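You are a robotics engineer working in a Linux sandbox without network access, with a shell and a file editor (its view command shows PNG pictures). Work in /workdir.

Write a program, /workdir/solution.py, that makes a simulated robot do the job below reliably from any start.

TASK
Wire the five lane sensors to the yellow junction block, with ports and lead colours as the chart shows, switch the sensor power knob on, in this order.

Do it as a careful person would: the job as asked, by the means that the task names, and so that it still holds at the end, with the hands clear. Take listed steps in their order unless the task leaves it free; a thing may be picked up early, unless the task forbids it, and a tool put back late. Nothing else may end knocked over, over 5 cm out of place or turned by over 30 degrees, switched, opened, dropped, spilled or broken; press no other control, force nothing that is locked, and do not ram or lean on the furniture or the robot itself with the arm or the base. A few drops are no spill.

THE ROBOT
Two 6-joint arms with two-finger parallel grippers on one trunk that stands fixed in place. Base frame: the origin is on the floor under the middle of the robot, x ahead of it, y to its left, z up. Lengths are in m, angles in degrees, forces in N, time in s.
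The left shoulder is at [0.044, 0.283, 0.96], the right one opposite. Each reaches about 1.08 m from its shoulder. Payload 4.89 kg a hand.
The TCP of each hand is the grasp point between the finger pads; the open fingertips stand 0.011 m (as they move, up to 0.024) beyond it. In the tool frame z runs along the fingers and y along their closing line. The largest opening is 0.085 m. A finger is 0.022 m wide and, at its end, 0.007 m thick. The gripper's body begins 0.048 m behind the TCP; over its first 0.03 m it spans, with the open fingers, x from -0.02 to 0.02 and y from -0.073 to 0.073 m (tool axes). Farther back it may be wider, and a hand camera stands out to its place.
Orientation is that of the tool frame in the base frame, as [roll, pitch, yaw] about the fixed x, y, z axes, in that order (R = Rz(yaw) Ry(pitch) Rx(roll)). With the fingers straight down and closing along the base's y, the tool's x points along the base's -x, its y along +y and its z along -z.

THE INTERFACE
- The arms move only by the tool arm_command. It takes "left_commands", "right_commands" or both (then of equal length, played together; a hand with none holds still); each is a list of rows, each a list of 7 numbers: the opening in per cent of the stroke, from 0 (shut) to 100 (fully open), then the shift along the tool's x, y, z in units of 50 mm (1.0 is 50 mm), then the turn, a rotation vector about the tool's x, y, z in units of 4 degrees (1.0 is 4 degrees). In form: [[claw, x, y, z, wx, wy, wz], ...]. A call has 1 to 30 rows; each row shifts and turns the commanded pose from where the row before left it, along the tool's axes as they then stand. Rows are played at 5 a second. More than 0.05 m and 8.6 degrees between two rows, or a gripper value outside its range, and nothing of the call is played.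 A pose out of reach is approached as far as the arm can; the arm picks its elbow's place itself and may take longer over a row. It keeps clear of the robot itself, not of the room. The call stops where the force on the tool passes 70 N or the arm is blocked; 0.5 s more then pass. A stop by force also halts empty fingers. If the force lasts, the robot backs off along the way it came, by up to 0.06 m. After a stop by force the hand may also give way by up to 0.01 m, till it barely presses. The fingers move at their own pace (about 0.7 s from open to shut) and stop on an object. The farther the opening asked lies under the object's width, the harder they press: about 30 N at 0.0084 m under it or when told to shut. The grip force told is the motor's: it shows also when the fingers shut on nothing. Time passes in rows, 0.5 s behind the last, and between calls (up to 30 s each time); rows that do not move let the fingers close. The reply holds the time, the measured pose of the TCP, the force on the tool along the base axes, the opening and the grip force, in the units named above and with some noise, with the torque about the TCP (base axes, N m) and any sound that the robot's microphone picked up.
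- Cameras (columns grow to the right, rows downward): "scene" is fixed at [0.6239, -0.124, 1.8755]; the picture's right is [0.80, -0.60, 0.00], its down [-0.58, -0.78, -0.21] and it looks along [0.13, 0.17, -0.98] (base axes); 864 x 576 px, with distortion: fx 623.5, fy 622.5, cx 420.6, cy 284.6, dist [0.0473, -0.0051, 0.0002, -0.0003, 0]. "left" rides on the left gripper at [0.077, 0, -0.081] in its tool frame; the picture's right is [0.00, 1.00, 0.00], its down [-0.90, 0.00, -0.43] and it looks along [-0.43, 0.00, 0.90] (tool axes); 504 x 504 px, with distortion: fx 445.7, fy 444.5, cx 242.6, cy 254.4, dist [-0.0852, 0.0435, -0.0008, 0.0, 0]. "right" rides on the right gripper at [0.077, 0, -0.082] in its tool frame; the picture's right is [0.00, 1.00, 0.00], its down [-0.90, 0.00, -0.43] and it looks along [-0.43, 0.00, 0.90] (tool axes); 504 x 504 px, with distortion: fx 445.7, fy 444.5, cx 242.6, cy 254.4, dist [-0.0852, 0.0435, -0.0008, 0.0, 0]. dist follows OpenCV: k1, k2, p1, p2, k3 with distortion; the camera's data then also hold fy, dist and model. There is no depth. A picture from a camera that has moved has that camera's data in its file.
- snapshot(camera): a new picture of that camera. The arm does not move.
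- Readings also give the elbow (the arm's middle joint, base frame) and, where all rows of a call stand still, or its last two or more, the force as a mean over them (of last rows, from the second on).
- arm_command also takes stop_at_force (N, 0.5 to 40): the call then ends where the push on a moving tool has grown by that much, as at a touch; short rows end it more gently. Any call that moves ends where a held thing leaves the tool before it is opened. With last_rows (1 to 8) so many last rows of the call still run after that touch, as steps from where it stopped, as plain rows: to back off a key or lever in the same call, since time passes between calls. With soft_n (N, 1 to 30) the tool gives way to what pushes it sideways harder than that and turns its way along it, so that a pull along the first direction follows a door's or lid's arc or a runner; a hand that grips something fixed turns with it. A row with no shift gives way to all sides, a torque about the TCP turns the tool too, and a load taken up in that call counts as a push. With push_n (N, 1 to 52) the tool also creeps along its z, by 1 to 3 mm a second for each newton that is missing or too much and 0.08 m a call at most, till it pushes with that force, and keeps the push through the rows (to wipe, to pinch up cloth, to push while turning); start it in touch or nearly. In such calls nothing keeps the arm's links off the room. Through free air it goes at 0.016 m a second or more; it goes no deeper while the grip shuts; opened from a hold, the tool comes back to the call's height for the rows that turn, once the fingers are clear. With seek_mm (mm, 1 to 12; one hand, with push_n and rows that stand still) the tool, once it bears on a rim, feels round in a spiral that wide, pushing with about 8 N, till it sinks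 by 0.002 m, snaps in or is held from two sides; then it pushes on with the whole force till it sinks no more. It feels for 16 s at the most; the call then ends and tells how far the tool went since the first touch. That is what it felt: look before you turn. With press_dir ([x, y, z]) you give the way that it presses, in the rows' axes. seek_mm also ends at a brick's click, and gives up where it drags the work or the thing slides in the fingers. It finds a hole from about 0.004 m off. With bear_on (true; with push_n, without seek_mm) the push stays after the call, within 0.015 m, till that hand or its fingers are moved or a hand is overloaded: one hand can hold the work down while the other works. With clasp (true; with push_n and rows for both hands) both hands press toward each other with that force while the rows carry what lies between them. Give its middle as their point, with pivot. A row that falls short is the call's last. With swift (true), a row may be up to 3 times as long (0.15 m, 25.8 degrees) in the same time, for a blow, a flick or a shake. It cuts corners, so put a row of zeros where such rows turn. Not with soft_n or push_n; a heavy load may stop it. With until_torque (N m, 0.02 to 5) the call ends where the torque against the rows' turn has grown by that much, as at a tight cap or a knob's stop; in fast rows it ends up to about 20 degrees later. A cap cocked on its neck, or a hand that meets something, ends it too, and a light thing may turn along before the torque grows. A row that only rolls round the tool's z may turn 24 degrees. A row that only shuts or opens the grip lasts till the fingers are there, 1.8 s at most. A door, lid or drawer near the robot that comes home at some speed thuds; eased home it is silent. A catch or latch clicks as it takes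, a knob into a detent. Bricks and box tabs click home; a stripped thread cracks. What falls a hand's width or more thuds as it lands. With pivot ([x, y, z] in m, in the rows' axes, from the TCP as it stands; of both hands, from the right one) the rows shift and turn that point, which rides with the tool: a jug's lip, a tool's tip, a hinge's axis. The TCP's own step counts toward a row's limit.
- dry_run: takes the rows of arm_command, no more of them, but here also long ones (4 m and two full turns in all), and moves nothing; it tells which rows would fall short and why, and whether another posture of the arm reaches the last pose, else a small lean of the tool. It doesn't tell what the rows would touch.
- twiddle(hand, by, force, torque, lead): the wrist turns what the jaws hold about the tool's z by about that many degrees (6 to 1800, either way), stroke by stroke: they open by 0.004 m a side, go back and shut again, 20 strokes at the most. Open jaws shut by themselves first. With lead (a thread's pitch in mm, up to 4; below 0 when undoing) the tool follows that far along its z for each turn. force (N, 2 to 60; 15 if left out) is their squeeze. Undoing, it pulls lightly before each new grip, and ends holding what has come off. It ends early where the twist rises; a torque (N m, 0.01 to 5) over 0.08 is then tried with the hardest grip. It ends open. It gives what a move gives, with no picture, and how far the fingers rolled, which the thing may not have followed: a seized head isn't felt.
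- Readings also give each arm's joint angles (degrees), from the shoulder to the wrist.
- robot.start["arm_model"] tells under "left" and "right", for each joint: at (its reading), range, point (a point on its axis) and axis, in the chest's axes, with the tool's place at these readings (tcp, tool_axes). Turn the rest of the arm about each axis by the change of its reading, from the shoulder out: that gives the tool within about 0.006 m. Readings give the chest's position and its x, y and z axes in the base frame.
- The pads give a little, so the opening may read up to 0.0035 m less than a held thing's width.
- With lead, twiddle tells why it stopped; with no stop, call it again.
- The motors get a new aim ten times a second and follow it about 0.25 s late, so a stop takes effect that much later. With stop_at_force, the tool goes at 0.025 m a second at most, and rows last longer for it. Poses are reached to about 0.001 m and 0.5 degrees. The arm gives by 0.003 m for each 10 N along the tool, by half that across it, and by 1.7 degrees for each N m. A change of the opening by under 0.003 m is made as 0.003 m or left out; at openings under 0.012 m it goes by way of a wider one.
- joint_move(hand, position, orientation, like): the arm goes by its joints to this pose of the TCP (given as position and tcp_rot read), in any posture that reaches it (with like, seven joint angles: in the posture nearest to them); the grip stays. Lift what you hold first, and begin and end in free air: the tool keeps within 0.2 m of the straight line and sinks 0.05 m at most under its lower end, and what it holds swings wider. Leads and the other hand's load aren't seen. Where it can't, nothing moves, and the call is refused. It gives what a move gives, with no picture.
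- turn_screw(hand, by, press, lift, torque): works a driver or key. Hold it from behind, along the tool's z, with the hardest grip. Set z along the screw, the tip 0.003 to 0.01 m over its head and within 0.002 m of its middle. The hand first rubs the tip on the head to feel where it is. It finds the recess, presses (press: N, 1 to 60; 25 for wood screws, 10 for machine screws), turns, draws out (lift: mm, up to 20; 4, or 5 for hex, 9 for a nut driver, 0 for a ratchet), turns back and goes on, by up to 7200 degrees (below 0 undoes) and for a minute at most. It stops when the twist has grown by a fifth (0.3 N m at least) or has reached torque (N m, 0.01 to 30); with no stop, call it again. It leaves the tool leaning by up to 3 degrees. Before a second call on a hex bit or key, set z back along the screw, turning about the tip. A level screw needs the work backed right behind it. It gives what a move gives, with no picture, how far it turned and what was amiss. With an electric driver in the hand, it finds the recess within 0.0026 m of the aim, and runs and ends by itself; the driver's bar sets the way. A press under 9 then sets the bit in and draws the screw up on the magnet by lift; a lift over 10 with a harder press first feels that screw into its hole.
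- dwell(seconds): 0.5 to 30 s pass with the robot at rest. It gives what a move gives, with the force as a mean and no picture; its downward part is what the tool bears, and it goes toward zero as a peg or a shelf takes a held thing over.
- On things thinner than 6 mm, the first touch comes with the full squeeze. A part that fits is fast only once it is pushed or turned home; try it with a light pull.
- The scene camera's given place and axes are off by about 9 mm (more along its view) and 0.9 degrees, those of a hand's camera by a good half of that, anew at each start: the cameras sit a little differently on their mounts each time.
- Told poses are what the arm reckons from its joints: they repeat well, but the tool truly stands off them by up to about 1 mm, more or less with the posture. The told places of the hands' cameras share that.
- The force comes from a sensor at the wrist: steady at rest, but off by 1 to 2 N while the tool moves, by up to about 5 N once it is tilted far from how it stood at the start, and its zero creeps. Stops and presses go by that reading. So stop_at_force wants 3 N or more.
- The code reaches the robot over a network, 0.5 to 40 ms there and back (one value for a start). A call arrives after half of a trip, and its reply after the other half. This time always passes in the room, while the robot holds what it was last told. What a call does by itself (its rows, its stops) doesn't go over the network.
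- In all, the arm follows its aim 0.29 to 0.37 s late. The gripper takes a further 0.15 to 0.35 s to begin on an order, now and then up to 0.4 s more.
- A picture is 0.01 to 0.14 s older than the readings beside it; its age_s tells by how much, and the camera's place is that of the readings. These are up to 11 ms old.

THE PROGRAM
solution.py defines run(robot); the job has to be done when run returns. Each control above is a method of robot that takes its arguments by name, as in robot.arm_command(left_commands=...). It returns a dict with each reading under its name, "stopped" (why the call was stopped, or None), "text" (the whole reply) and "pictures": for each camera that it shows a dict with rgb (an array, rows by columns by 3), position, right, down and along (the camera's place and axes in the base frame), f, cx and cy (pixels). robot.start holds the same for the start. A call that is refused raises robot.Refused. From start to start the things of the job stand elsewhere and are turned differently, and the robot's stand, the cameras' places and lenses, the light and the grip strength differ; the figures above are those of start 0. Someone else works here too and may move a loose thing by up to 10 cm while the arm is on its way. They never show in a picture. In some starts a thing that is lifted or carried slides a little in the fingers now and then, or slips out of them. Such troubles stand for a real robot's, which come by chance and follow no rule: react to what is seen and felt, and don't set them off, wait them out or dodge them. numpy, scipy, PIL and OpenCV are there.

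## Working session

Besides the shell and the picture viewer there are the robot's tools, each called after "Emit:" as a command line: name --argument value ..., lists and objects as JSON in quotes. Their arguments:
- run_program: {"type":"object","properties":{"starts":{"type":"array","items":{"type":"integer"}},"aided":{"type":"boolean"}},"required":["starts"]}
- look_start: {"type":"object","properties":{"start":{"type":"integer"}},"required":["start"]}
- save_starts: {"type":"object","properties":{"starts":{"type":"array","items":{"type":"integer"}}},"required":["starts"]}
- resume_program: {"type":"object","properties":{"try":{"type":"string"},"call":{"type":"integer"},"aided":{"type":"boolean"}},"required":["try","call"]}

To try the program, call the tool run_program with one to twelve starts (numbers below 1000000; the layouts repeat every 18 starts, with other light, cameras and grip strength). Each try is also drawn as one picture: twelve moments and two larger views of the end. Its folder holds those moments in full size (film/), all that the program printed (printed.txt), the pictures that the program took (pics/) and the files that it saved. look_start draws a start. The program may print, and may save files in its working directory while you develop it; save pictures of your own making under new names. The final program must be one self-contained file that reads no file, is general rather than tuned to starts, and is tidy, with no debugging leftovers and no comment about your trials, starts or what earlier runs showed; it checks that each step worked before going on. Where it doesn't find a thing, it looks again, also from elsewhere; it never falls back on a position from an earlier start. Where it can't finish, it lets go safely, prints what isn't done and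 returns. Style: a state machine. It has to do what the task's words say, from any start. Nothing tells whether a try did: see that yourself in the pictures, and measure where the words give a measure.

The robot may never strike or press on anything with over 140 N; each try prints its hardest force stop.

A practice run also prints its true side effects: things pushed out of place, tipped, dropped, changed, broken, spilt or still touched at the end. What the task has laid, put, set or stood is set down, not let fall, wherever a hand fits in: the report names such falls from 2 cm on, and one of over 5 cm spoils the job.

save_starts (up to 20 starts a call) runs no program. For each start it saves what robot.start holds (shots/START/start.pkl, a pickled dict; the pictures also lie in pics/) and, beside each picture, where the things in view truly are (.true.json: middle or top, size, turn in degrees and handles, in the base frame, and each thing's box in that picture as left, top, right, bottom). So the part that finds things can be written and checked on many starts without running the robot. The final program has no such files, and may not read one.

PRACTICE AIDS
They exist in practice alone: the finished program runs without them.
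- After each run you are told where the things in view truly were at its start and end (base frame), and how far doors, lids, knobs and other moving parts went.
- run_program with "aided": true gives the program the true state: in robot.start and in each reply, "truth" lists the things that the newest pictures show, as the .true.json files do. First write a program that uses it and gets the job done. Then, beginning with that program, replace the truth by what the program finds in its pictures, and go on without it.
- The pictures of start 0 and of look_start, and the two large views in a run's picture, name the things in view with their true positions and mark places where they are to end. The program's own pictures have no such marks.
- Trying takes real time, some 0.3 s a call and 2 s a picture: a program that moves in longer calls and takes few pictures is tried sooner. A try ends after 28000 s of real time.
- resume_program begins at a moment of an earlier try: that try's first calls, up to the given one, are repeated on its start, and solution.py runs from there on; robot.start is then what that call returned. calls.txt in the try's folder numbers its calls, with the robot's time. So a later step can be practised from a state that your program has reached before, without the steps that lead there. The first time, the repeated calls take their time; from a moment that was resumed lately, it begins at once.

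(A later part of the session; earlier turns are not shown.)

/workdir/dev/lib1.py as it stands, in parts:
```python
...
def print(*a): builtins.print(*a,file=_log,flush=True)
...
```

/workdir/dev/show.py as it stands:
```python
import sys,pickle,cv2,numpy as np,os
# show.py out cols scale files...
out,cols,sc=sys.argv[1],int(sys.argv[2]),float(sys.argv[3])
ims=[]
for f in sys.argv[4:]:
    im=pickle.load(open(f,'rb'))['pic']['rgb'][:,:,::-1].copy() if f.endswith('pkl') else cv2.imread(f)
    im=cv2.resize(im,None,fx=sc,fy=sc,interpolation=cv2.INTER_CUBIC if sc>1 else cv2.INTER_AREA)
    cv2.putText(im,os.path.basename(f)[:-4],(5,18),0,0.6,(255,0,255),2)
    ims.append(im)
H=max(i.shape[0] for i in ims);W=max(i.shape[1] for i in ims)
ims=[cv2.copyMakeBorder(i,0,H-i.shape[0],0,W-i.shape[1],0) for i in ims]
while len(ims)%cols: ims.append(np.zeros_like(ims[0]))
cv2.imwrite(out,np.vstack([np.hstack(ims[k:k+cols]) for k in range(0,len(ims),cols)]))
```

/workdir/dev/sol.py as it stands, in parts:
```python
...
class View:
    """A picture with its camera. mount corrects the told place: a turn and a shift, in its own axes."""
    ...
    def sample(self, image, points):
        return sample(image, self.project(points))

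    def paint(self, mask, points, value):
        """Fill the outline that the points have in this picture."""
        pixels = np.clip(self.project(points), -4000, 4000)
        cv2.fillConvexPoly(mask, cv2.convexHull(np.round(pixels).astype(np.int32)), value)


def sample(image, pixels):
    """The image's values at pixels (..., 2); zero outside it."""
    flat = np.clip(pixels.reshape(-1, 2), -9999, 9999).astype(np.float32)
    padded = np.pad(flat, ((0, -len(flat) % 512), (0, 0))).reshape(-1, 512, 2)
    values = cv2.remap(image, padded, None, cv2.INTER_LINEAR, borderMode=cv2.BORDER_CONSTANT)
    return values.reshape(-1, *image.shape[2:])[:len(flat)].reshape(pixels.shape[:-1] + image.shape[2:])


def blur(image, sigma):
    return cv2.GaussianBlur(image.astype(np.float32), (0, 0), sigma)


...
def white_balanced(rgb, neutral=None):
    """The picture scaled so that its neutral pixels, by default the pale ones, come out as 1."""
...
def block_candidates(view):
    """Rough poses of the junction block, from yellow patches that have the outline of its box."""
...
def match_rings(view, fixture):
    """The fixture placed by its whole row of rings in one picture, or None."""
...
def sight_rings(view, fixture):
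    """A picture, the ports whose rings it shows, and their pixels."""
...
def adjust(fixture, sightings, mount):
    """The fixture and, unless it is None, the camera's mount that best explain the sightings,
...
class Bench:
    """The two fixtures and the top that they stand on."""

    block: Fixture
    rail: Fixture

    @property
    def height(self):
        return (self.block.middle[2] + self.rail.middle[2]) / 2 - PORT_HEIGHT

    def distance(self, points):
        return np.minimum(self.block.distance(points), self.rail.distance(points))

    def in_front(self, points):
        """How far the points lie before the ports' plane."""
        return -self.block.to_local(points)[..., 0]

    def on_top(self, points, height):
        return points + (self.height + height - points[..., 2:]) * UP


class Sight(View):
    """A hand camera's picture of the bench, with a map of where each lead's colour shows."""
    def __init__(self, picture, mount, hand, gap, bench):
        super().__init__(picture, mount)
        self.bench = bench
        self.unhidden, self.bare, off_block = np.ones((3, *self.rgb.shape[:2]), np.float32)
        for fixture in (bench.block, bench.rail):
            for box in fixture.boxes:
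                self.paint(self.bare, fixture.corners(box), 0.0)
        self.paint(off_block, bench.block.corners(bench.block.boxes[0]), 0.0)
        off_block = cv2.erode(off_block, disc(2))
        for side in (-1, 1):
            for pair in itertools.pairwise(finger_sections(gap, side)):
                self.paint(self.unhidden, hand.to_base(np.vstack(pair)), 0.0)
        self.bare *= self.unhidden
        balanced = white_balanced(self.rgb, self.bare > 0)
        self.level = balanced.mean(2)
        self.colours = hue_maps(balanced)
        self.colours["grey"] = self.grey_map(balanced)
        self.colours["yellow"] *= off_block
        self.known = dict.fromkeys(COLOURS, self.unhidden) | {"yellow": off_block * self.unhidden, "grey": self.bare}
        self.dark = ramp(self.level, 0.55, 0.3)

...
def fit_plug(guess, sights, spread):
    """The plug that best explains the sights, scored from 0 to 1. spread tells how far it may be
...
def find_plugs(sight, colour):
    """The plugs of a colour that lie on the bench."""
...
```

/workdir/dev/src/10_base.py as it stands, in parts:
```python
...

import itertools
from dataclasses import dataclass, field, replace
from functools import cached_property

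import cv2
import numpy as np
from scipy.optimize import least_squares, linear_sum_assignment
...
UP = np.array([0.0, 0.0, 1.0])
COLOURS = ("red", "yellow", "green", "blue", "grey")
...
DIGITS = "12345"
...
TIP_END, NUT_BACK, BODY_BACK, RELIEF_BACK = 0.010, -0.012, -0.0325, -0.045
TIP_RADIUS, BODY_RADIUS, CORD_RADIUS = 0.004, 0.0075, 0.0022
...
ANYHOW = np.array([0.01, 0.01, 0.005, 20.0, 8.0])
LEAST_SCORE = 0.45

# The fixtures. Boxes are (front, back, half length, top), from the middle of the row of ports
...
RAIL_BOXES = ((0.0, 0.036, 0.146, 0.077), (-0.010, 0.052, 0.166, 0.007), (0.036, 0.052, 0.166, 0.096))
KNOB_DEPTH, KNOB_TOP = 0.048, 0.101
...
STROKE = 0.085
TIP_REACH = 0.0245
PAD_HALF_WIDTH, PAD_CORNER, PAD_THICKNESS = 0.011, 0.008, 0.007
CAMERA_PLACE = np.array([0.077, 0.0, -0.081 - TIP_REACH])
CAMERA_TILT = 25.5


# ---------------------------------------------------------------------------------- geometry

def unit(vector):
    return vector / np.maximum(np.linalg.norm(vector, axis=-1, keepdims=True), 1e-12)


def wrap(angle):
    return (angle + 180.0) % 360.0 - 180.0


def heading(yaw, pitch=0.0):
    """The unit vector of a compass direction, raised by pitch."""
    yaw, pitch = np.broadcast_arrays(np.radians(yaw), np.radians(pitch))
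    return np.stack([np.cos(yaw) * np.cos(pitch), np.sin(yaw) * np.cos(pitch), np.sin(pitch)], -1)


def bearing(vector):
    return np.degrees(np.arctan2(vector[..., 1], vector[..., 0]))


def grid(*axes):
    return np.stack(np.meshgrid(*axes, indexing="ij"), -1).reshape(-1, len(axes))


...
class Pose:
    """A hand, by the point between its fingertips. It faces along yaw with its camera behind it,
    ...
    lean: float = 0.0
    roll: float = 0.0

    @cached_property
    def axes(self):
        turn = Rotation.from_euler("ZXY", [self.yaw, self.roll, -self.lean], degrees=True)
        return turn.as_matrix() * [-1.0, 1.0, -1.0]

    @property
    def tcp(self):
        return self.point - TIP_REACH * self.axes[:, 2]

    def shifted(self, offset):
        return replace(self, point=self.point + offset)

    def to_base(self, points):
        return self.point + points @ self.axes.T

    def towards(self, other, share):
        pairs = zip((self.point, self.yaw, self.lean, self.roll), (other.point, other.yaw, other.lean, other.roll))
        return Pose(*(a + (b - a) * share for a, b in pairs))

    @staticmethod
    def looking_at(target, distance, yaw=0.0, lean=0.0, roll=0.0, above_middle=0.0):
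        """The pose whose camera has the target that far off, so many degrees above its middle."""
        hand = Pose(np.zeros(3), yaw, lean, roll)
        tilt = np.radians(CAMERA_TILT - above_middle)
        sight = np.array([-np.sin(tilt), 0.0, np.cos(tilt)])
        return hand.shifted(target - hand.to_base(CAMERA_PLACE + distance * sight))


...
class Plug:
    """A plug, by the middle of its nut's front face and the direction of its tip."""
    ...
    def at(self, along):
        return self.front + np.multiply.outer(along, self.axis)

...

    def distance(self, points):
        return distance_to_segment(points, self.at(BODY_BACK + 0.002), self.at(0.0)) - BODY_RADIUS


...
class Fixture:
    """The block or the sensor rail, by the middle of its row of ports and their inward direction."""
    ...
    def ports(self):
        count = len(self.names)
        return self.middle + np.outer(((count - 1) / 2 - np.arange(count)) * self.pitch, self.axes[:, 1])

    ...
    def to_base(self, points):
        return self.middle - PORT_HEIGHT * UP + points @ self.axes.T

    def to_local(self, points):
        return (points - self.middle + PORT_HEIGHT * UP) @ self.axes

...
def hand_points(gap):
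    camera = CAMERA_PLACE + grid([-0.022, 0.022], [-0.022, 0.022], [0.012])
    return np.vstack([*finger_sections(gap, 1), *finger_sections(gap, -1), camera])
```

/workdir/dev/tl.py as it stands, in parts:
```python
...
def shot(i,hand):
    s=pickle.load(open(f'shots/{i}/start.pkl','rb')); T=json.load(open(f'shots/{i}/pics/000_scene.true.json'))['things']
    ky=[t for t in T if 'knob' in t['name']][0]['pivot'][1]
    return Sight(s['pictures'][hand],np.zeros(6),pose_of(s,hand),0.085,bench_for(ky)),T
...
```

View /workdir/dev/o.png

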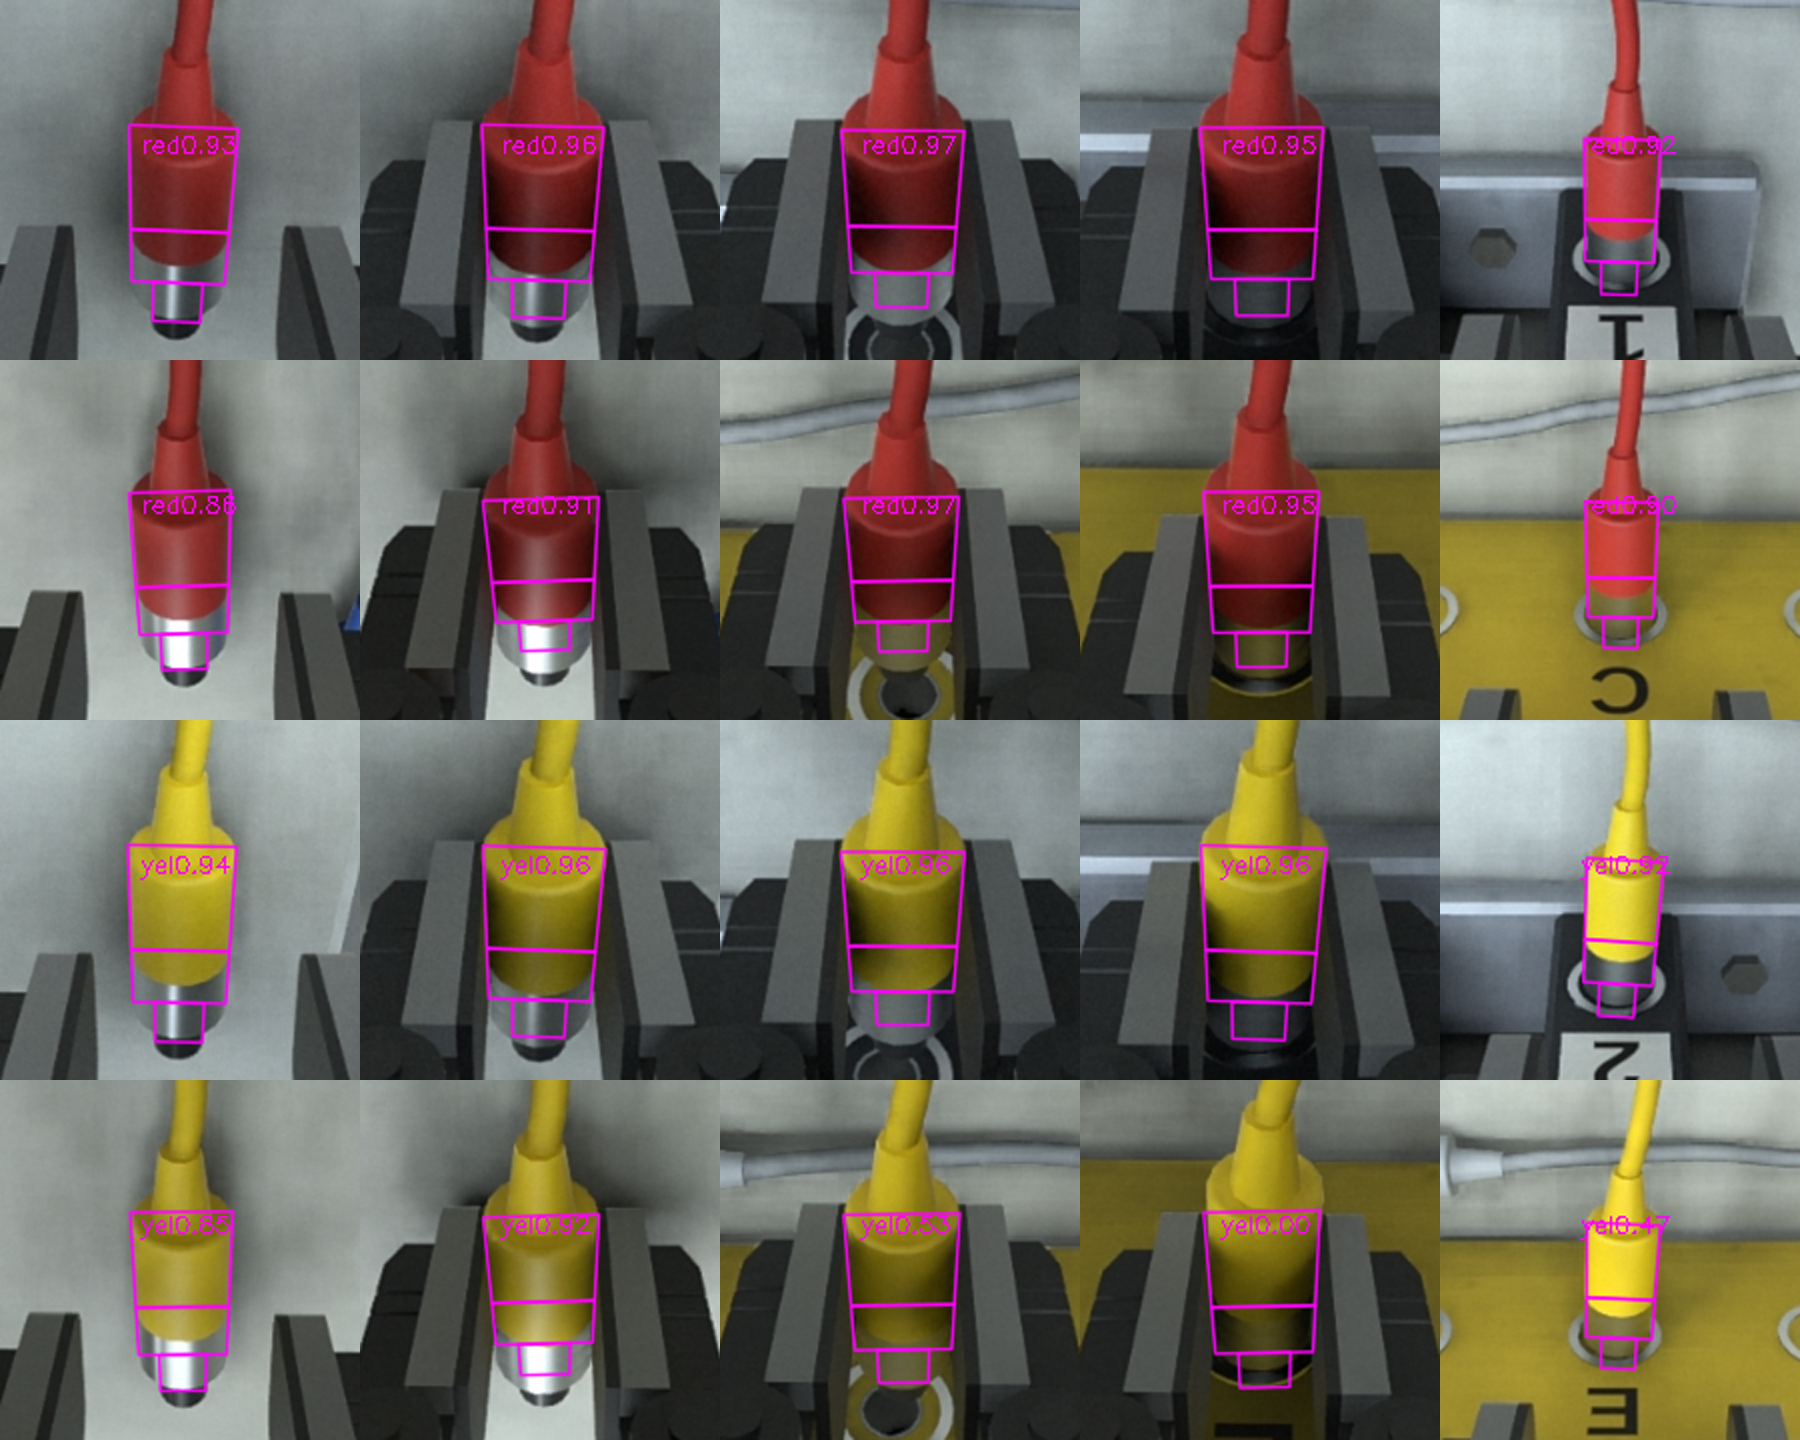

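```bash
cd /workdir; grep -h "pushed\|knob [0-9-]\|down\|shut" runs/005_start0/log.txt | head -7 | cut -c1-420; grep -h "knob" runs/005_start11/log.txt | cut -c1-260 | tail -7; python - <<'E'
import pickle
d=pickle.load(open('runs/005_start11/k3.pkl','rb')); print(d['st']['text']); print(d['st'].keys()); print({k:v for k,v in d['pic'].items() if k!='rgb'})
E
python dev/show.py dev/o.png 4 0.9 runs/005_start11/k{0,1,2,3}.pkl runs/003_start0/right{0,1,7,8}.pkl
```

```text
t=6.2 down [0.4 0.7 0.5] F [-0.9, -0.1, 0.7] gap 0.0221 gf 0.0 []
t=8.1 shut [0.5 0.8 0.5] F [-0.4, -0.1, 0.4] gap 0.0147 gf 29.8 []
t=22.1 pushed [ 4.5 -3.2  0.6] F [-2.8, -0.3, -0.2] gap 0.0147 gf 30.0 ['the left tool went since the first touch: [0.0135, -0.0041, 0.0004]', 'heard: snap', 'stopped in row 8 (left hand): it sank and bears again, or is held from two sides; the commanded pose is now the measured one']
t=45.4 down [ 0.1 -0.3 -0.1] F [-0.5, -0.2, 0.7] gap 0.0208 gf 0.1 []
t=47.1 shut [ 0.1 -0.3 -0.1] F [-0.2, -0.2, 0.7] gap 0.0147 gf 29.4 []
t=55.1 pushed [ 0.9 -0.3 -0.9] F [-13.7, 0.8, 3.9] gap 0.0147 gf 29.5 ['heard: snap']
t=68.8 down [ 0.1 -0.2  0.1] F [0.9, 0.4, 0.1] gap 0.0221 gf 0.0 []
t=140.4 knob 40 [0.11, 0.16, 0.05] [-0.1 -0.   1.4] F [5.6, 1.8, 1.0] gap 0.012 gf 25.3 []
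t=141.6 knob 30 [0.27, -0.3, 0.04] [ 0.1 -0.   1.6] F [4.9, 0.0, 0.0] gap 0.012 gf 24.4 []
t=142.8 knob 20 [0.25, -0.11, 0.05] [-0.1 -0.1  1.7] F [6.2, 0.6, 1.0] gap 0.012 gf 25.2 []
t=144.0 knob 10 [0.22, -0.05, 0.03] [-0.1 -0.1  1.7] F [5.6, 1.1, 1.1] gap 0.012 gf 25.1 []
t=145.2 knob 0 [0.2, -0.09, 0.07] [-0.  -0.1  1.8] F [6.6, 2.0, 0.8] gap 0.012 gf 24.5 ['heard: click']
t=145.9 knob -3 [-0.08, -0.04, 0.67] [-0.2 -0.3  1.8] F [4.6, 0.2, 1.1] gap 0.0124 gf 25.1 []
t=146.7 knob -6 [0.37, -0.01, 0.96] [-0.5 -0.7  1.7] F [0.4, -2.9, 1.9] gap 0.0139 gf 25.0 []
taken
dict_keys(['stopped', 'text', 'clock', 'left_position', 'left_tcp_rot', 'left_wrist_force', 'left_torque', 'left_finger_gap', 'left_grasp_force', 'left_joint angles', 'left_elbow', 'right_position', 'right_tcp_rot', 'right_wrist_force', 'right_torque', 'right_finger_gap', 'right_grasp_force', 'right_joint angles', 'right_elbow', 'chest position', 'chest axes', 'truth', "right joints allow a turn about the tool's z of", 'stopped in row 9 (right hand)', 'stopped in row 10 (right hand)', 'stopped in row 15 (right hand)', 'stopped in row 17 (right hand)', 'stopped in row 20 (right hand)', 'stopped in row 22 (right hand)', 'stopped in row 23 (right hand)', "left joints allow a turn about the tool's z of", 'stopped in row 10 (left hand)', 'stopped in row 1 (left hand)', 'stopped in row 3 (left hand)', 'stopped in row 5 (left hand)', 'stopped in row 20 (left hand)', 'stopped in row 22 (left hand)', 'stopped in row 23 (left hand)', 'taken', 'left_mean force', 'right_mean force', 'heard'])
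{'position': array([ 0.7727, -0.1132,  0.9694]), 'right': array([ 0.104 ,  0.9946, -0.0023]), 'down': array([ 0.6304, -0.0641,  0.7736]), 'along': array([ 0.7693, -0.0819, -0.6336]), 'f': 445.7, 'cx': 242.6, 'cy': 254.4, 'fy': 444.5, 'dist': array([-0.0852,  0.0435, -0.0008,  0.    ,  0.    ]), 'model': 'radial', 'age_s': 0.048}
```

View /workdir/dev/o.png

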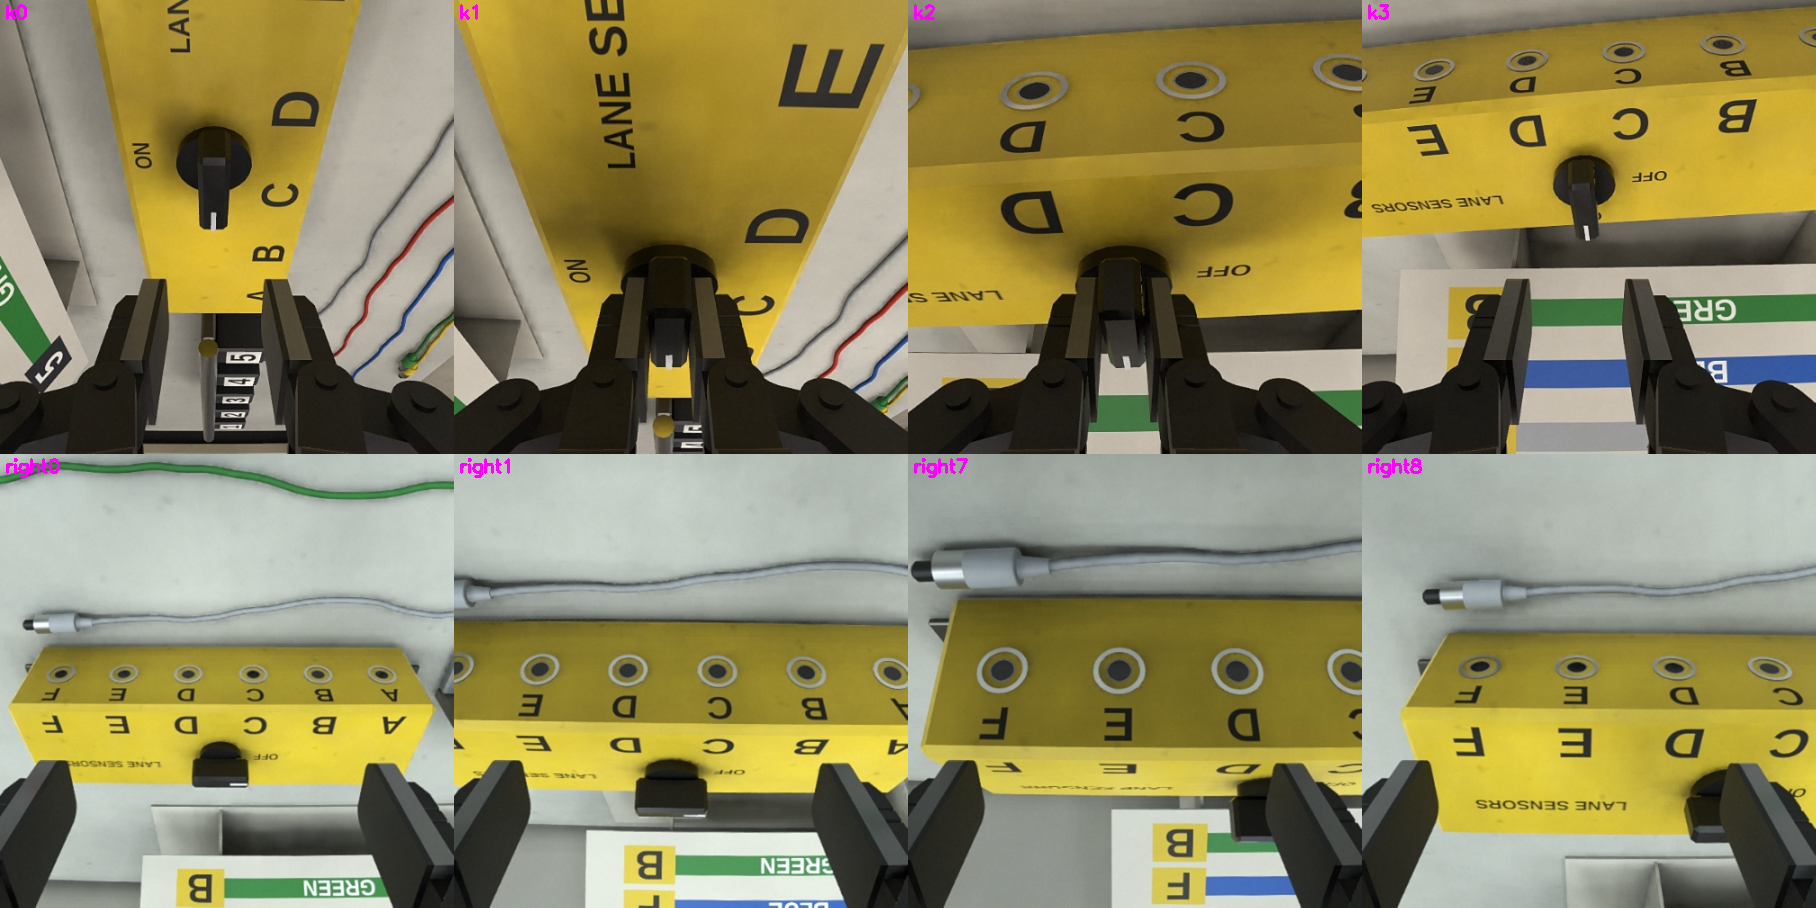

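```bash
cd /workdir; python - <<'E'
p='dev/src/40_sight.py'; s=open(p).read()
s=s.replace('''    """The two fixtures and the top that they stand on."""

    block: Fixture
    rail: Fixture
''','''    """The two fixtures and the top that they stand on, whose edge lies depth before the ports."""

    block: Fixture
    rail: Fixture
    depth: float = 0.5
''')
s=s.replace('''    def distance(self, points):
        return np.minimum(self.block''','''    @property
    def knob(self):
        return self.block.to_base(np.array([KNOB_DEPTH, 0.0, KNOB_TOP]))

    @property
    def outwards(self):
        return -self.block.axes[:, 0]

    def distance(self, points):
        return np.minimum(self.block''')
s=s.replace('''        self.bare *= self.unhidden
''','''        self.bare *= self.unhidden
        columns, rows = self.rgb.shape[1::-1]
        rays = self.rays(grid(np.linspace(0, rows, 32), np.linspace(0, columns, 32))[:, ::-1])
        ground = self.origin + rays * ((bench.height - self.origin[2]) / np.minimum(rays[:, 2:], -0.01))
        self.bare *= cv2.resize(bench.in_front(ground).reshape(32, 32), (columns, rows)) < bench.depth
''')
s+='''def raise_plug(plug, above, sights):
    """The plug found in the sight from above, moved along that line of sight to where the
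    other sights show it too, and fitted to all of them."""
    ray = (above.origin - plug.middle) / (above.origin - plug.middle)[2]
    guesses = [replace(plug, front=plug.front + height * ray) for height in np.arange(0.0, 0.05, 0.004)]
    body = np.linspace(BODY_BACK, NUT_BACK, 9)
    shown = [sum(sight.sample(blur(sight.colours[plug.colour], 6.0), np.array([g.at(body) for g in guesses])).mean(1)
                 for sight in sights) - 0.01 * np.arange(len(guesses))]
    return fit_plug(guesses[np.argmax(shown)], sights, ANYHOW)


def trace_lead(sight, plug, length):
    """Points along a plug's lead, a centimetre apart, as far as it can be followed."""
    shown = blur(sight.colours[plug.colour], 1.5)
    point, yaw, trail = plug.at(RELIEF_BACK), plug.yaw + 180.0, []
    bends = np.arange(-32.0, 33.0, 2.0)
    for _ in range(int(length / 0.01)):
        ahead = point + np.multiply.outer(np.arange(0.004, 0.026, 0.003), heading(yaw + bends))
        seen = sight.sample(shown, ahead).mean(0) - (bends / 80.0) ** 2
        if seen.max() < 0.15:
            break
        yaw += bends[seen.argmax()]
        point = point + 0.01 * heading(yaw)
        point[2] = max(point[2] - 0.0015, sight.bench.height + CORD_RADIUS)
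        trail.append(point)
    return np.array(trail).reshape(-1, 3)


def bench_depth(sight):
    """How far before the ports the bright top ends, or None if the sight doesn't show that."""
    bench = sight.bench
    depths = np.arange(0.12, 0.6, 0.002)
    across = bench.block.to_local(sight.origin)[1] + np.linspace(-0.12, 0.12, 25)
    level = np.median(sight.sample(sight.level, bench.block.to_base(grid(-depths, across, [0.0]))).reshape(-1, 25), axis=1)
    falls = (level[:-8] - level[8:]) * (level[8:] > 0.0)
    return float(depths[np.argmax(falls > 0.8 * falls.max()) + 4]) if falls.max() > 0.15 else None


def knob_pointer(view, bench):
    """The angle from the ports' inward direction to the white mark on the knob, or None."""
    angles = np.arange(-45.0, 136.0, 1.0)
    along, aside = heading(bench.block.yaw + angles), heading(bench.block.yaw + angles + 90.0)
    white = white_balanced(view.rgb).min(2)
    line = bench.knob + np.multiply.outer(np.linspace(0.009, 0.014, 6), along)
    left, middle, right = (view.sample(white, line + offset * aside).mean(0) for offset in (0.003, 0.0, -0.003))
    ridge = middle - np.maximum(left, right)
    return float(angles[ridge.argmax()]) if ridge.max() > 0.2 else None


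'''
open(p,'w').write(s)
E
cat > dev/src/50_arm.py <<'E'
# ---------------------------------------------------------------------------------- the arms

class Link:
    """The connection to the robot. It keeps the newest readings and the sounds heard."""

    def __init__(self, robot):
        self.robot = robot
        self.readings = dict(robot.start)
        self.heard = []

    def command(self, **arguments):
        reply = self.robot.arm_command(**arguments)
        self.readings.update(reply)
        self.heard += re.findall(r"snap|pop|click", str(reply.get("heard", "")))
        return reply["stopped"]

    def picture(self, camera):
        return self.robot.snapshot(camera=camera)["pictures"][camera]

    def take_sound(self, sound):
        """Whether the sound was heard since this was last asked."""
        was_heard = sound in self.heard
        self.heard = [other for other in self.heard if other != sound]
        return was_heard


class Arm:
    """One arm with its gripper and its camera."""

    def __init__(self, link, side):
        self.link, self.side = link, side
        self.mount = np.zeros(6)
        self.opening = STROKE
        model = link.readings["arm_model"][side]
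        points, axes = np.array(model["point"]), np.array(model["axis"])
        normal = unit(np.cross(UP, np.cross(axes[1], UP)))
        self.base = np.array(link.readings["chest position"]) + points[0] @ np.array(link.readings["chest axes"])
        self.span = np.linalg.norm(np.cross(np.diff(points[[1, 3, 4]], axis=0), normal), axis=1).sum()
        self.offset = (points[6] - points[0]) @ normal
        self.wrist = abs((points[6] - points[5]) @ axes[5])
        self.length = abs((points[5] - model["tcp"]) @ axes[6])

    def reading(self, name):
        return self.link.readings[f"{self.side}_{name}"]

    @property
    def gap(self):
        return self.reading("finger_gap")

    @property
    def pose(self):
        axes = Rotation.from_euler("xyz", self.reading("tcp_rot"), degrees=True).as_matrix()
        yaw, roll, back = Rotation.from_matrix(axes * [-1.0, 1.0, -1.0]).as_euler("ZXY", degrees=True)
        return Pose(self.reading("position") + TIP_REACH * axes[:, 2], yaw, -back, roll)

    def reaches(self, pose, spare=0.015):
        fingers = pose.axes[:, 2]
        joint = pose.tcp - self.length * fingers - self.base
        plane = bearing(joint) - np.degrees(np.arcsin(np.clip(self.offset / np.hypot(*joint[:2]), -1.0, 1.0)))
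        normal = heading(plane + 90.0)
        stretch = np.linalg.norm(joint - self.offset * normal - self.wrist * unit(np.cross(fingers, normal)))
        return 0.25 < stretch < self.span - spare and abs(pose.yaw - plane) < 165.0 and abs(pose.yaw) < 176.0

    def rows(self, poses, step):
        path = [self.pose]
        for pose in poses:
            start = path[-1]
            turn = np.linalg.norm([pose.yaw - start.yaw, pose.lean - start.lean, pose.roll - start.roll])
            count = int(np.ceil(max(np.linalg.norm(pose.tcp - start.tcp) / step, turn / 6.5, 1.0)))
            path += [start.towards(pose, (index + 1) / count) for index in range(count)]
        return [[*(b.tcp - a.tcp) @ a.axes / 0.05, *Rotation.from_matrix(a.axes.T @ b.axes).as_rotvec(degrees=True) / 4.0]
                for a, b in itertools.pairwise(path)]

    def play(self, rows, **options):
        """Play the rows at the present opening; tell why they were stopped, if they were."""
        rows = [[100.0 * self.opening / STROKE, *map(float, row)] for row in rows]
        for first in range(0, len(rows), 30):
            stopped = self.link.command(**{f"{self.side}_commands": rows[first:first + 30]}, **options)
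            if stopped:
                return stopped
        return None

    def go(self, *poses, step=0.04, guard=None, tolerance=0.004):
        """Move through the poses, with a guard slowly and only up to that force; tell whether
        the hand got there."""
        options = {"stop_at_force": guard} if guard else {}
        for _ in range(3):
            if self.play(self.rows(poses, step) + STILL * (0 if guard else 2), **options):
                return False
            if np.linalg.norm(self.pose.point - poses[-1].point) < tolerance:
                return True
            poses = poses[-1:]
        return False

    def grip(self, opening):
        self.opening = opening
        self.play(STILL * 4)

    def press(self, direction):
        """Feel for the hole and push what is held into it."""
        self.play(STILL * 8, push_n=20.0, seek_mm=5.0, press_dir=(direction @ self.pose.axes).tolist())

    def picture(self):
        return self.link.picture(self.side)

    def look(self, bench):
        return Sight(self.picture(), self.mount, self.pose, self.gap, bench)


E
cat > dev/src/60_plan.py <<'E'
# ---------------------------------------------------------------------------------- planning

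@dataclass(frozen=True, eq=False)
class End:
    """One end of a lead: its colour, its port, and the arm that serves that port."""

    colour: str
    fixture: Fixture
    name: str
    arm: Arm

    def __str__(self):
        return f"the {self.colour} lead at {'sensor' if self.name in DIGITS else 'junction port'} {self.name}"

    @property
    def seated(self):
        return Plug(self.colour, self.fixture.port(self.name), self.fixture.axes[:, 0])

    def seating_pose(self, held):
        """The pose that seats a plug held like that (in tool axes), or None if it is out of reach."""
        lean = np.degrees(np.arctan2(held.axis[2], -held.axis[0]))
        for roll in (0.0, 8.0, -8.0, 16.0, -16.0, 22.0, -22.0, 28.0, -28.0):
            hand = Pose(np.zeros(3), self.fixture.yaw, lean, roll)
            pose = hand.shifted(self.seated.front - hand.to_base(held.front))
            if self.arm.reaches(pose.shifted(0.01 * self.seated.axis)):
                return pose
        return None

    def covers(self, plug):
        """Whether the lead, once it is in this port, may come to lie over the plug."""
        depth, aside, _ = self.fixture.to_local(plug.middle) - self.fixture.to_local(self.seated.front)
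        inwards = -aside if self.name in DIGITS else aside
        return -0.04 < inwards < 0.06 - depth and inwards < 0.2


def in_hand(plug, pose):
    return replace(plug, front=(plug.front - pose.point) @ pose.axes, axis=plug.axis @ pose.axes)


def in_base(held, pose):
    return replace(held, front=pose.to_base(held.front), axis=pose.axes @ held.axis)


class Surroundings:
    """What is in the way of the fingers near one plug, as far as some sights tell."""

    def __init__(self, plug, sights, others):
        self.plug, self.sights, self.bench = plug, sights, sights[0].bench
        self.others = [other for other in others if np.linalg.norm(other.middle - plug.middle) < 0.3]
        self.maps = [self.foreign(sight) for sight in sights]

    def foreign(self, sight):
        """Per pixel: whether it shows another lead, and whether it shows that there is none."""
        lead = sum(shown for colour, shown in sight.colours.items() if colour not in (self.plug.colour, "grey"))
        grey = sight.colours["grey"] * (self.plug.colour != "grey")
        nut = self.plug.at(np.array([NUT_BACK - 0.002, TIP_END]))[:, None] + 0.007 * grid([-1, 1], [-1, 1], [-1, 1])
        sight.paint(grey, nut.reshape(-1, 3), 0.0)
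        taken = (lead + grey > 0.5) * sight.unhidden
        return np.dstack([taken, sight.bare * (1.0 - taken)]).astype(np.float32)

    def taken(self, points):
        """Which points lie in another lead: some sight shows one there and none shows free air."""
        shown = np.array([sight.sample(both, points) for sight, both in zip(self.sights, self.maps)]) > 0.5
        return shown[..., 0].any(0) & ~shown[..., 1].any(0)

    def crowding(self, pose, gap):
        """How many samples of the space that the fingers go through lie in other leads."""
        across = np.arange(0.0, gap / 2 + PAD_THICKNESS + 0.001, 0.003)
        points = pose.to_base(grid(np.linspace(-0.011, 0.011, 8), np.append(across, -across[1:]), -np.arange(0.0, 0.045, 0.003)))
        points = points[self.plug.distance(points) > 0.001]
        height = points[:, 2] - self.bench.height
        flat = self.bench.on_top(points[height < 2 * CORD_RADIUS], CORD_RADIUS)
        under = np.linalg.norm(np.cross(flat - self.plug.front, self.plug.axis), axis=1) < BODY_RADIUS + 0.002
        return np.count_nonzero(self.taken(np.vstack([flat[~under], points[height > 4 * CORD_RADIUS]])))

    def fits(self, pose, gap):
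        """Whether the hand keeps clear of the bench, the fixtures and the other plugs."""
        points = pose.to_base(hand_points(gap))
        return (points[:, 2].min() > self.bench.height + 0.0006 and self.bench.distance(points).min() > 0.0015
                and all(other.distance(points).min() > 0.001 for other in self.others))

    def best_pose(self, arm, offers, gap):
        """Of the offers (cost, pose), the cheapest that the hand can take, crowding included."""
        best = (np.inf, None)
        for cost, pose in sorted(offers, key=lambda offer: offer[0]):
            if cost >= best[0]:
                break
            if arm.reaches(pose) and self.fits(pose, gap):
                best = min(best, (cost + self.crowding(pose, gap), pose), key=lambda offer: offer[0])
        return best


def plan_pinch(end, around):
    """The cost and the pose of the best grip on a plug, from which it can be put into its port."""
    plug, offers = around.plug, []
    pitch = np.degrees(np.arcsin(plug.axis[2]))
    for lean in (0.0, 8.0, 16.0):
        level = Pose(plug.middle, plug.yaw, lean + pitch)
        if end.seating_pose(in_hand(plug, level)) is None:
            continue
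        for roll in (0.0, 8.0, -8.0, 14.0, -14.0, 20.0, -20.0, 26.0, -26.0):
            hand = Pose(np.zeros(3), plug.yaw, lean + pitch, roll)
            for along, depth in itertools.product((-0.0175, -0.0205, -0.025), (0.005, 0.0036, 0.0024, 0.001, -0.0005)):
                cost = (abs(lean - 8.0) / 16.0 + abs(roll) / 12.0 + abs(along + 0.0205) / 0.008
                        + (0.005 - depth) / 0.002 + 3.0 * (depth < FIRM_DEPTH))
                offers.append((cost, hand.shifted(plug.at(along) + depth * hand.axes[:, 2])))
    return around.best_pose(end.arm, offers, PLUG_OPENING)


def plan_lead_pinch(arm, around, trail):
    """The cost and the pose of the best grip on the lead behind a plug."""
    offers = []
    for index in range(1, len(trail) - 1):
        yaw = float(bearing(trail[index - 1] - trail[index + 1]))
        for roll, turn in itertools.product((0.0, 10.0, -10.0), (0.0, 180.0)):
            height = 0.001 + (LEAD_OPENING / 2 + PAD_THICKNESS) * abs(np.sin(np.radians(roll)))
            pose = Pose(around.bench.on_top(trail[index], height), wrap(yaw + turn), 0.0, roll)
            offers.append((0.7 * index + abs(roll) / 3.0 + turn / 60.0, pose))
    return around.best_pose(arm, offers, LEAD_OPENING)


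def plan_clearing(end, around, hand, ends):
    """The pose to which a hand that holds a plug, or its lead, should go to lay it in the clear."""
    bench, plug = around.bench, around.plug
    held = in_hand(plug, hand)
    outwards = end.fixture.yaw + (90.0 if end.name in DIGITS else -90.0)
    footprint = grid(np.arange(RELIEF_BACK, TIP_END, 0.004), np.arange(-0.03, 0.031, 0.004))
    best = (np.inf, None)
    for shift, turn in itertools.product(grid(*[np.arange(-0.12, 0.121, 0.02)] * 2, [0.0]), (0.0, 25.0, -25.0)):
        pose = replace(hand, point=hand.point + shift, yaw=hand.yaw + turn)
        laid = in_base(held, pose)
        cost = (25.0 * np.linalg.norm(shift) + 25.0 * max(shift @ plug.axis, 0.0) + abs(turn) / 40.0
                + max(abs(wrap(laid.yaw - outwards)) - 45.0, 0.0) / 20.0 + 3.0 * (np.linalg.norm(shift) < 0.03)
                + sum(other.covers(laid) for other in ends))
        if cost >= best[0] or not 0.075 < bench.in_front(laid.middle) < bench.depth - 0.05:
            continue
        zone = bench.on_top(laid.front + footprint @ heading([laid.yaw, laid.yaw + 90.0]), CORD_RADIUS)
        seen = np.any([sight.sample(sight.bare, zone) > 0.5 for sight in around.sights], axis=0)
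        cost += np.count_nonzero(around.taken(zone)) / 3.0 + 5.0 * np.mean(~seen)
        if cost < best[0] and end.arm.reaches(pose) and around.fits(pose.shifted(0.003 * UP), PLUG_OPENING):
            best = (cost, pose)
    return best[1]


E
cat > dev/src/70_job.py <<'E'
# ---------------------------------------------------------------------------------- the job

class State(Enum):
    LOCATE = auto()
    READ_CHART = auto()
    SURVEY = auto()
    SEARCH = auto()
    CHOOSE = auto()
    EXAMINE = auto()
    PINCH = auto()
    CARRY = auto()
    INSERT = auto()
    INSPECT = auto()
    LAY_DOWN = auto()
    DRAW_CLEAR = auto()
    RESEAT = auto()
    VERIFY = auto()
    SWITCH_ON = auto()
    GIVE_UP = auto()
    PARK = auto()
    DONE = auto()


class Job:
    """The state machine. Each state is a method that returns the next state."""

    def __init__(self, robot):
        self.link = Link(robot)
        self.left, self.right = Arm(self.link, "left"), Arm(self.link, "right")
        self.bench = None
        self.ends = []
        self.seated = set()
        self.loose = {}
        self.sights = []
        self.tries = Counter()
        self.hindered = Counter()
        self.end = self.around = self.hand = self.held = None
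        self.powered = False
        self.trouble = None

    def run(self):
        state = State.LOCATE
        while state is not State.DONE:
            self.tries[state] += 1
            try:
                state = getattr(self, state.name.lower())()
            except self.link.robot.Refused as refusal:
                self.trouble = f"the robot refused a call: {refusal}"
                state = {State.GIVE_UP: State.PARK, State.PARK: State.DONE}.get(state, State.GIVE_UP)
        self.report()

    def report(self):
        if self.trouble:
            print(f"Stopped: {self.trouble}.")
        if not self.ends:
            print("Not done: no lead is plugged in.")
        for end in self.ends:
            if end not in self.seated:
                print(f"Not done: {end}.")
        print("All five sensors are wired and the power is on." if self.powered else "Not done: the power is not on.")

    def fail(self, trouble):
        self.trouble = trouble
        return State.GIVE_UP

    # ------------------------------------------------------------------------------ shared moves

    @property
    def arm(self):
        return self.end.arm

    @property
    def open_ends(self):
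        return [end for end in self.ends if end not in self.seated]

    def other_plugs(self, end):
        return [other.seated for other in self.seated] + [plug for other, plug in self.loose.items() if other is not end]

    def travel(self, arm, pose):
        """Take an empty hand to a pose, crossing over above the fixtures."""
        def lifted(low):
            return low.shifted(max(self.bench.height + TRAVEL_HEIGHT - low.point[2], 0.0) * UP)
        return arm.go(lifted(arm.pose), lifted(pose), pose)

    def back_off(self, arm, distance):
        arm.go(arm.pose.shifted(-distance * arm.pose.axes[:, 2]), step=0.015)

    def let_go(self, arm):
        arm.grip(max(arm.gap, 0.004) + 0.009)
        self.back_off(arm, 0.055)

    def stand_by(self, arm):
        """Take a hand to where it is out of the way and overlooks its half of the leads."""
        fixture, aside = (self.bench.rail, 0.13) if arm is self.left else (self.bench.block, -0.14)
        arm.opening = arm.opening if arm.pose.point[2] < self.bench.height + 0.04 else STROKE
        return self.travel(arm, Pose(fixture.to_base(np.array([-0.25, aside, 0.39])), fixture.yaw))

    def view(self, arm, target, distance, **attitude):
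        """Look at a point, if the arm can get there without touching anything; else None."""
        pose = Pose.looking_at(target, distance, **attitude)
        points = pose.to_base(hand_points(arm.opening))
        clear = self.bench.distance(points).min() > 0.015 and points[:, 2].min() > self.bench.height + 0.06
        if clear and arm.reaches(pose) and self.travel(arm, pose):
            return arm.look(self.bench)
        return None

    # ------------------------------------------------------------------------------ getting to know the bench

    def locate(self):
        """Find the block and the sensor rail, and calibrate each hand's camera on one of them."""
        if self.tries[State.LOCATE] > 3:
            return self.fail("the junction block and the sensors weren't both found")
        cameras = ("scene", "right", "left")
        for block in (found for camera in cameras for found in block_candidates(View(self.link.picture(camera)))):
            rail = Fixture(DIGITS, 0.065, RAIL_BOXES, block.middle + 0.36 * block.axes[:, 1], block.yaw)
            self.bench = Bench(block, rail)
            self.stand_by(self.left)
            block = self.measure(self.right, block, (0.0, 0.05, -0.05))
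            if block is None:
                continue
            self.bench = Bench(block, replace(rail, middle=block.middle + 0.36 * block.axes[:, 1], yaw=block.yaw))
            self.stand_by(self.right)
            rail = self.measure(self.left, self.bench.rail, (0.0, 0.08, -0.06, 0.16, 0.24))
            if rail is not None:
                self.bench = Bench(block, rail)
                return State.READ_CHART
        for arm, side in ((self.left, 1.0), (self.right, -1.0)):
            arm.go(replace(arm.pose.shifted([-0.04, 0.08 * side, 0.04]), lean=10.0 * self.tries[State.LOCATE]))
        return State.LOCATE

    def measure(self, arm, guess, offsets):
        """The fixture placed by its rings, seen from several sides, or None."""
        for offset in offsets:
            moved = replace(guess, middle=guess.middle + offset * guess.axes[:, 1])
            self.travel(arm, Pose.looking_at(moved.middle, 0.32, moved.yaw, 15.0))
            pictures = [arm.picture()]
            fixture = match_rings(View(pictures[0]), moved)
            if fixture is None:
                continue
            for yaw, lean, distance, aside in ((35, 30, 0.2, 0.0), (0, 40, 0.18, 0.07), (-35, 30, 0.2, 0.0), (0, 10, 0.21, -0.07)):
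                arm.go(Pose.looking_at(fixture.middle + aside * fixture.axes[:, 1], distance, fixture.yaw + yaw, lean))
                pictures.append(arm.picture())
            mount = np.zeros(6)
            for _ in range(2):
                sightings = [sight_rings(View(picture, mount), fixture) for picture in pictures]
                fixture, mount, error = adjust(fixture, [seen for seen in sightings if len(seen[1])], mount)
            if error < 0.6 and sum(len(seen[1]) > 1 for seen in sightings) >= 4:
                arm.mount = mount
                return fixture
        return None

    def chart_pictures(self):
        self.stand_by(self.left)
        yield self.link.picture("scene")
        block = self.bench.block
        for arm, aside, yaw in ((self.right, 0.1, 0.0), (self.left, 0.25, 0.0), (self.right, -0.05, 0.0),
                                (self.left, 0.2, -25.0), (self.right, 0.15, 25.0), (self.left, 0.4, 0.0)):
            target = block.to_base(np.array([0.25, aside, 0.15]))
            self.travel(arm, Pose.looking_at(target, 0.55, block.yaw + yaw, 30.0, above_middle=5.0))
            yield arm.picture()
            self.stand_by(arm)

    def read_chart(self):
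        for picture in self.chart_pictures():
            chart = read_chart(picture["rgb"])
            if chart:
                for colour, (sensor, port) in chart.items():
                    self.ends += [End(colour, self.bench.rail, sensor, self.left), End(colour, self.bench.block, port, self.right)]
                return State.SURVEY
        return self.fail("the chart couldn't be read")

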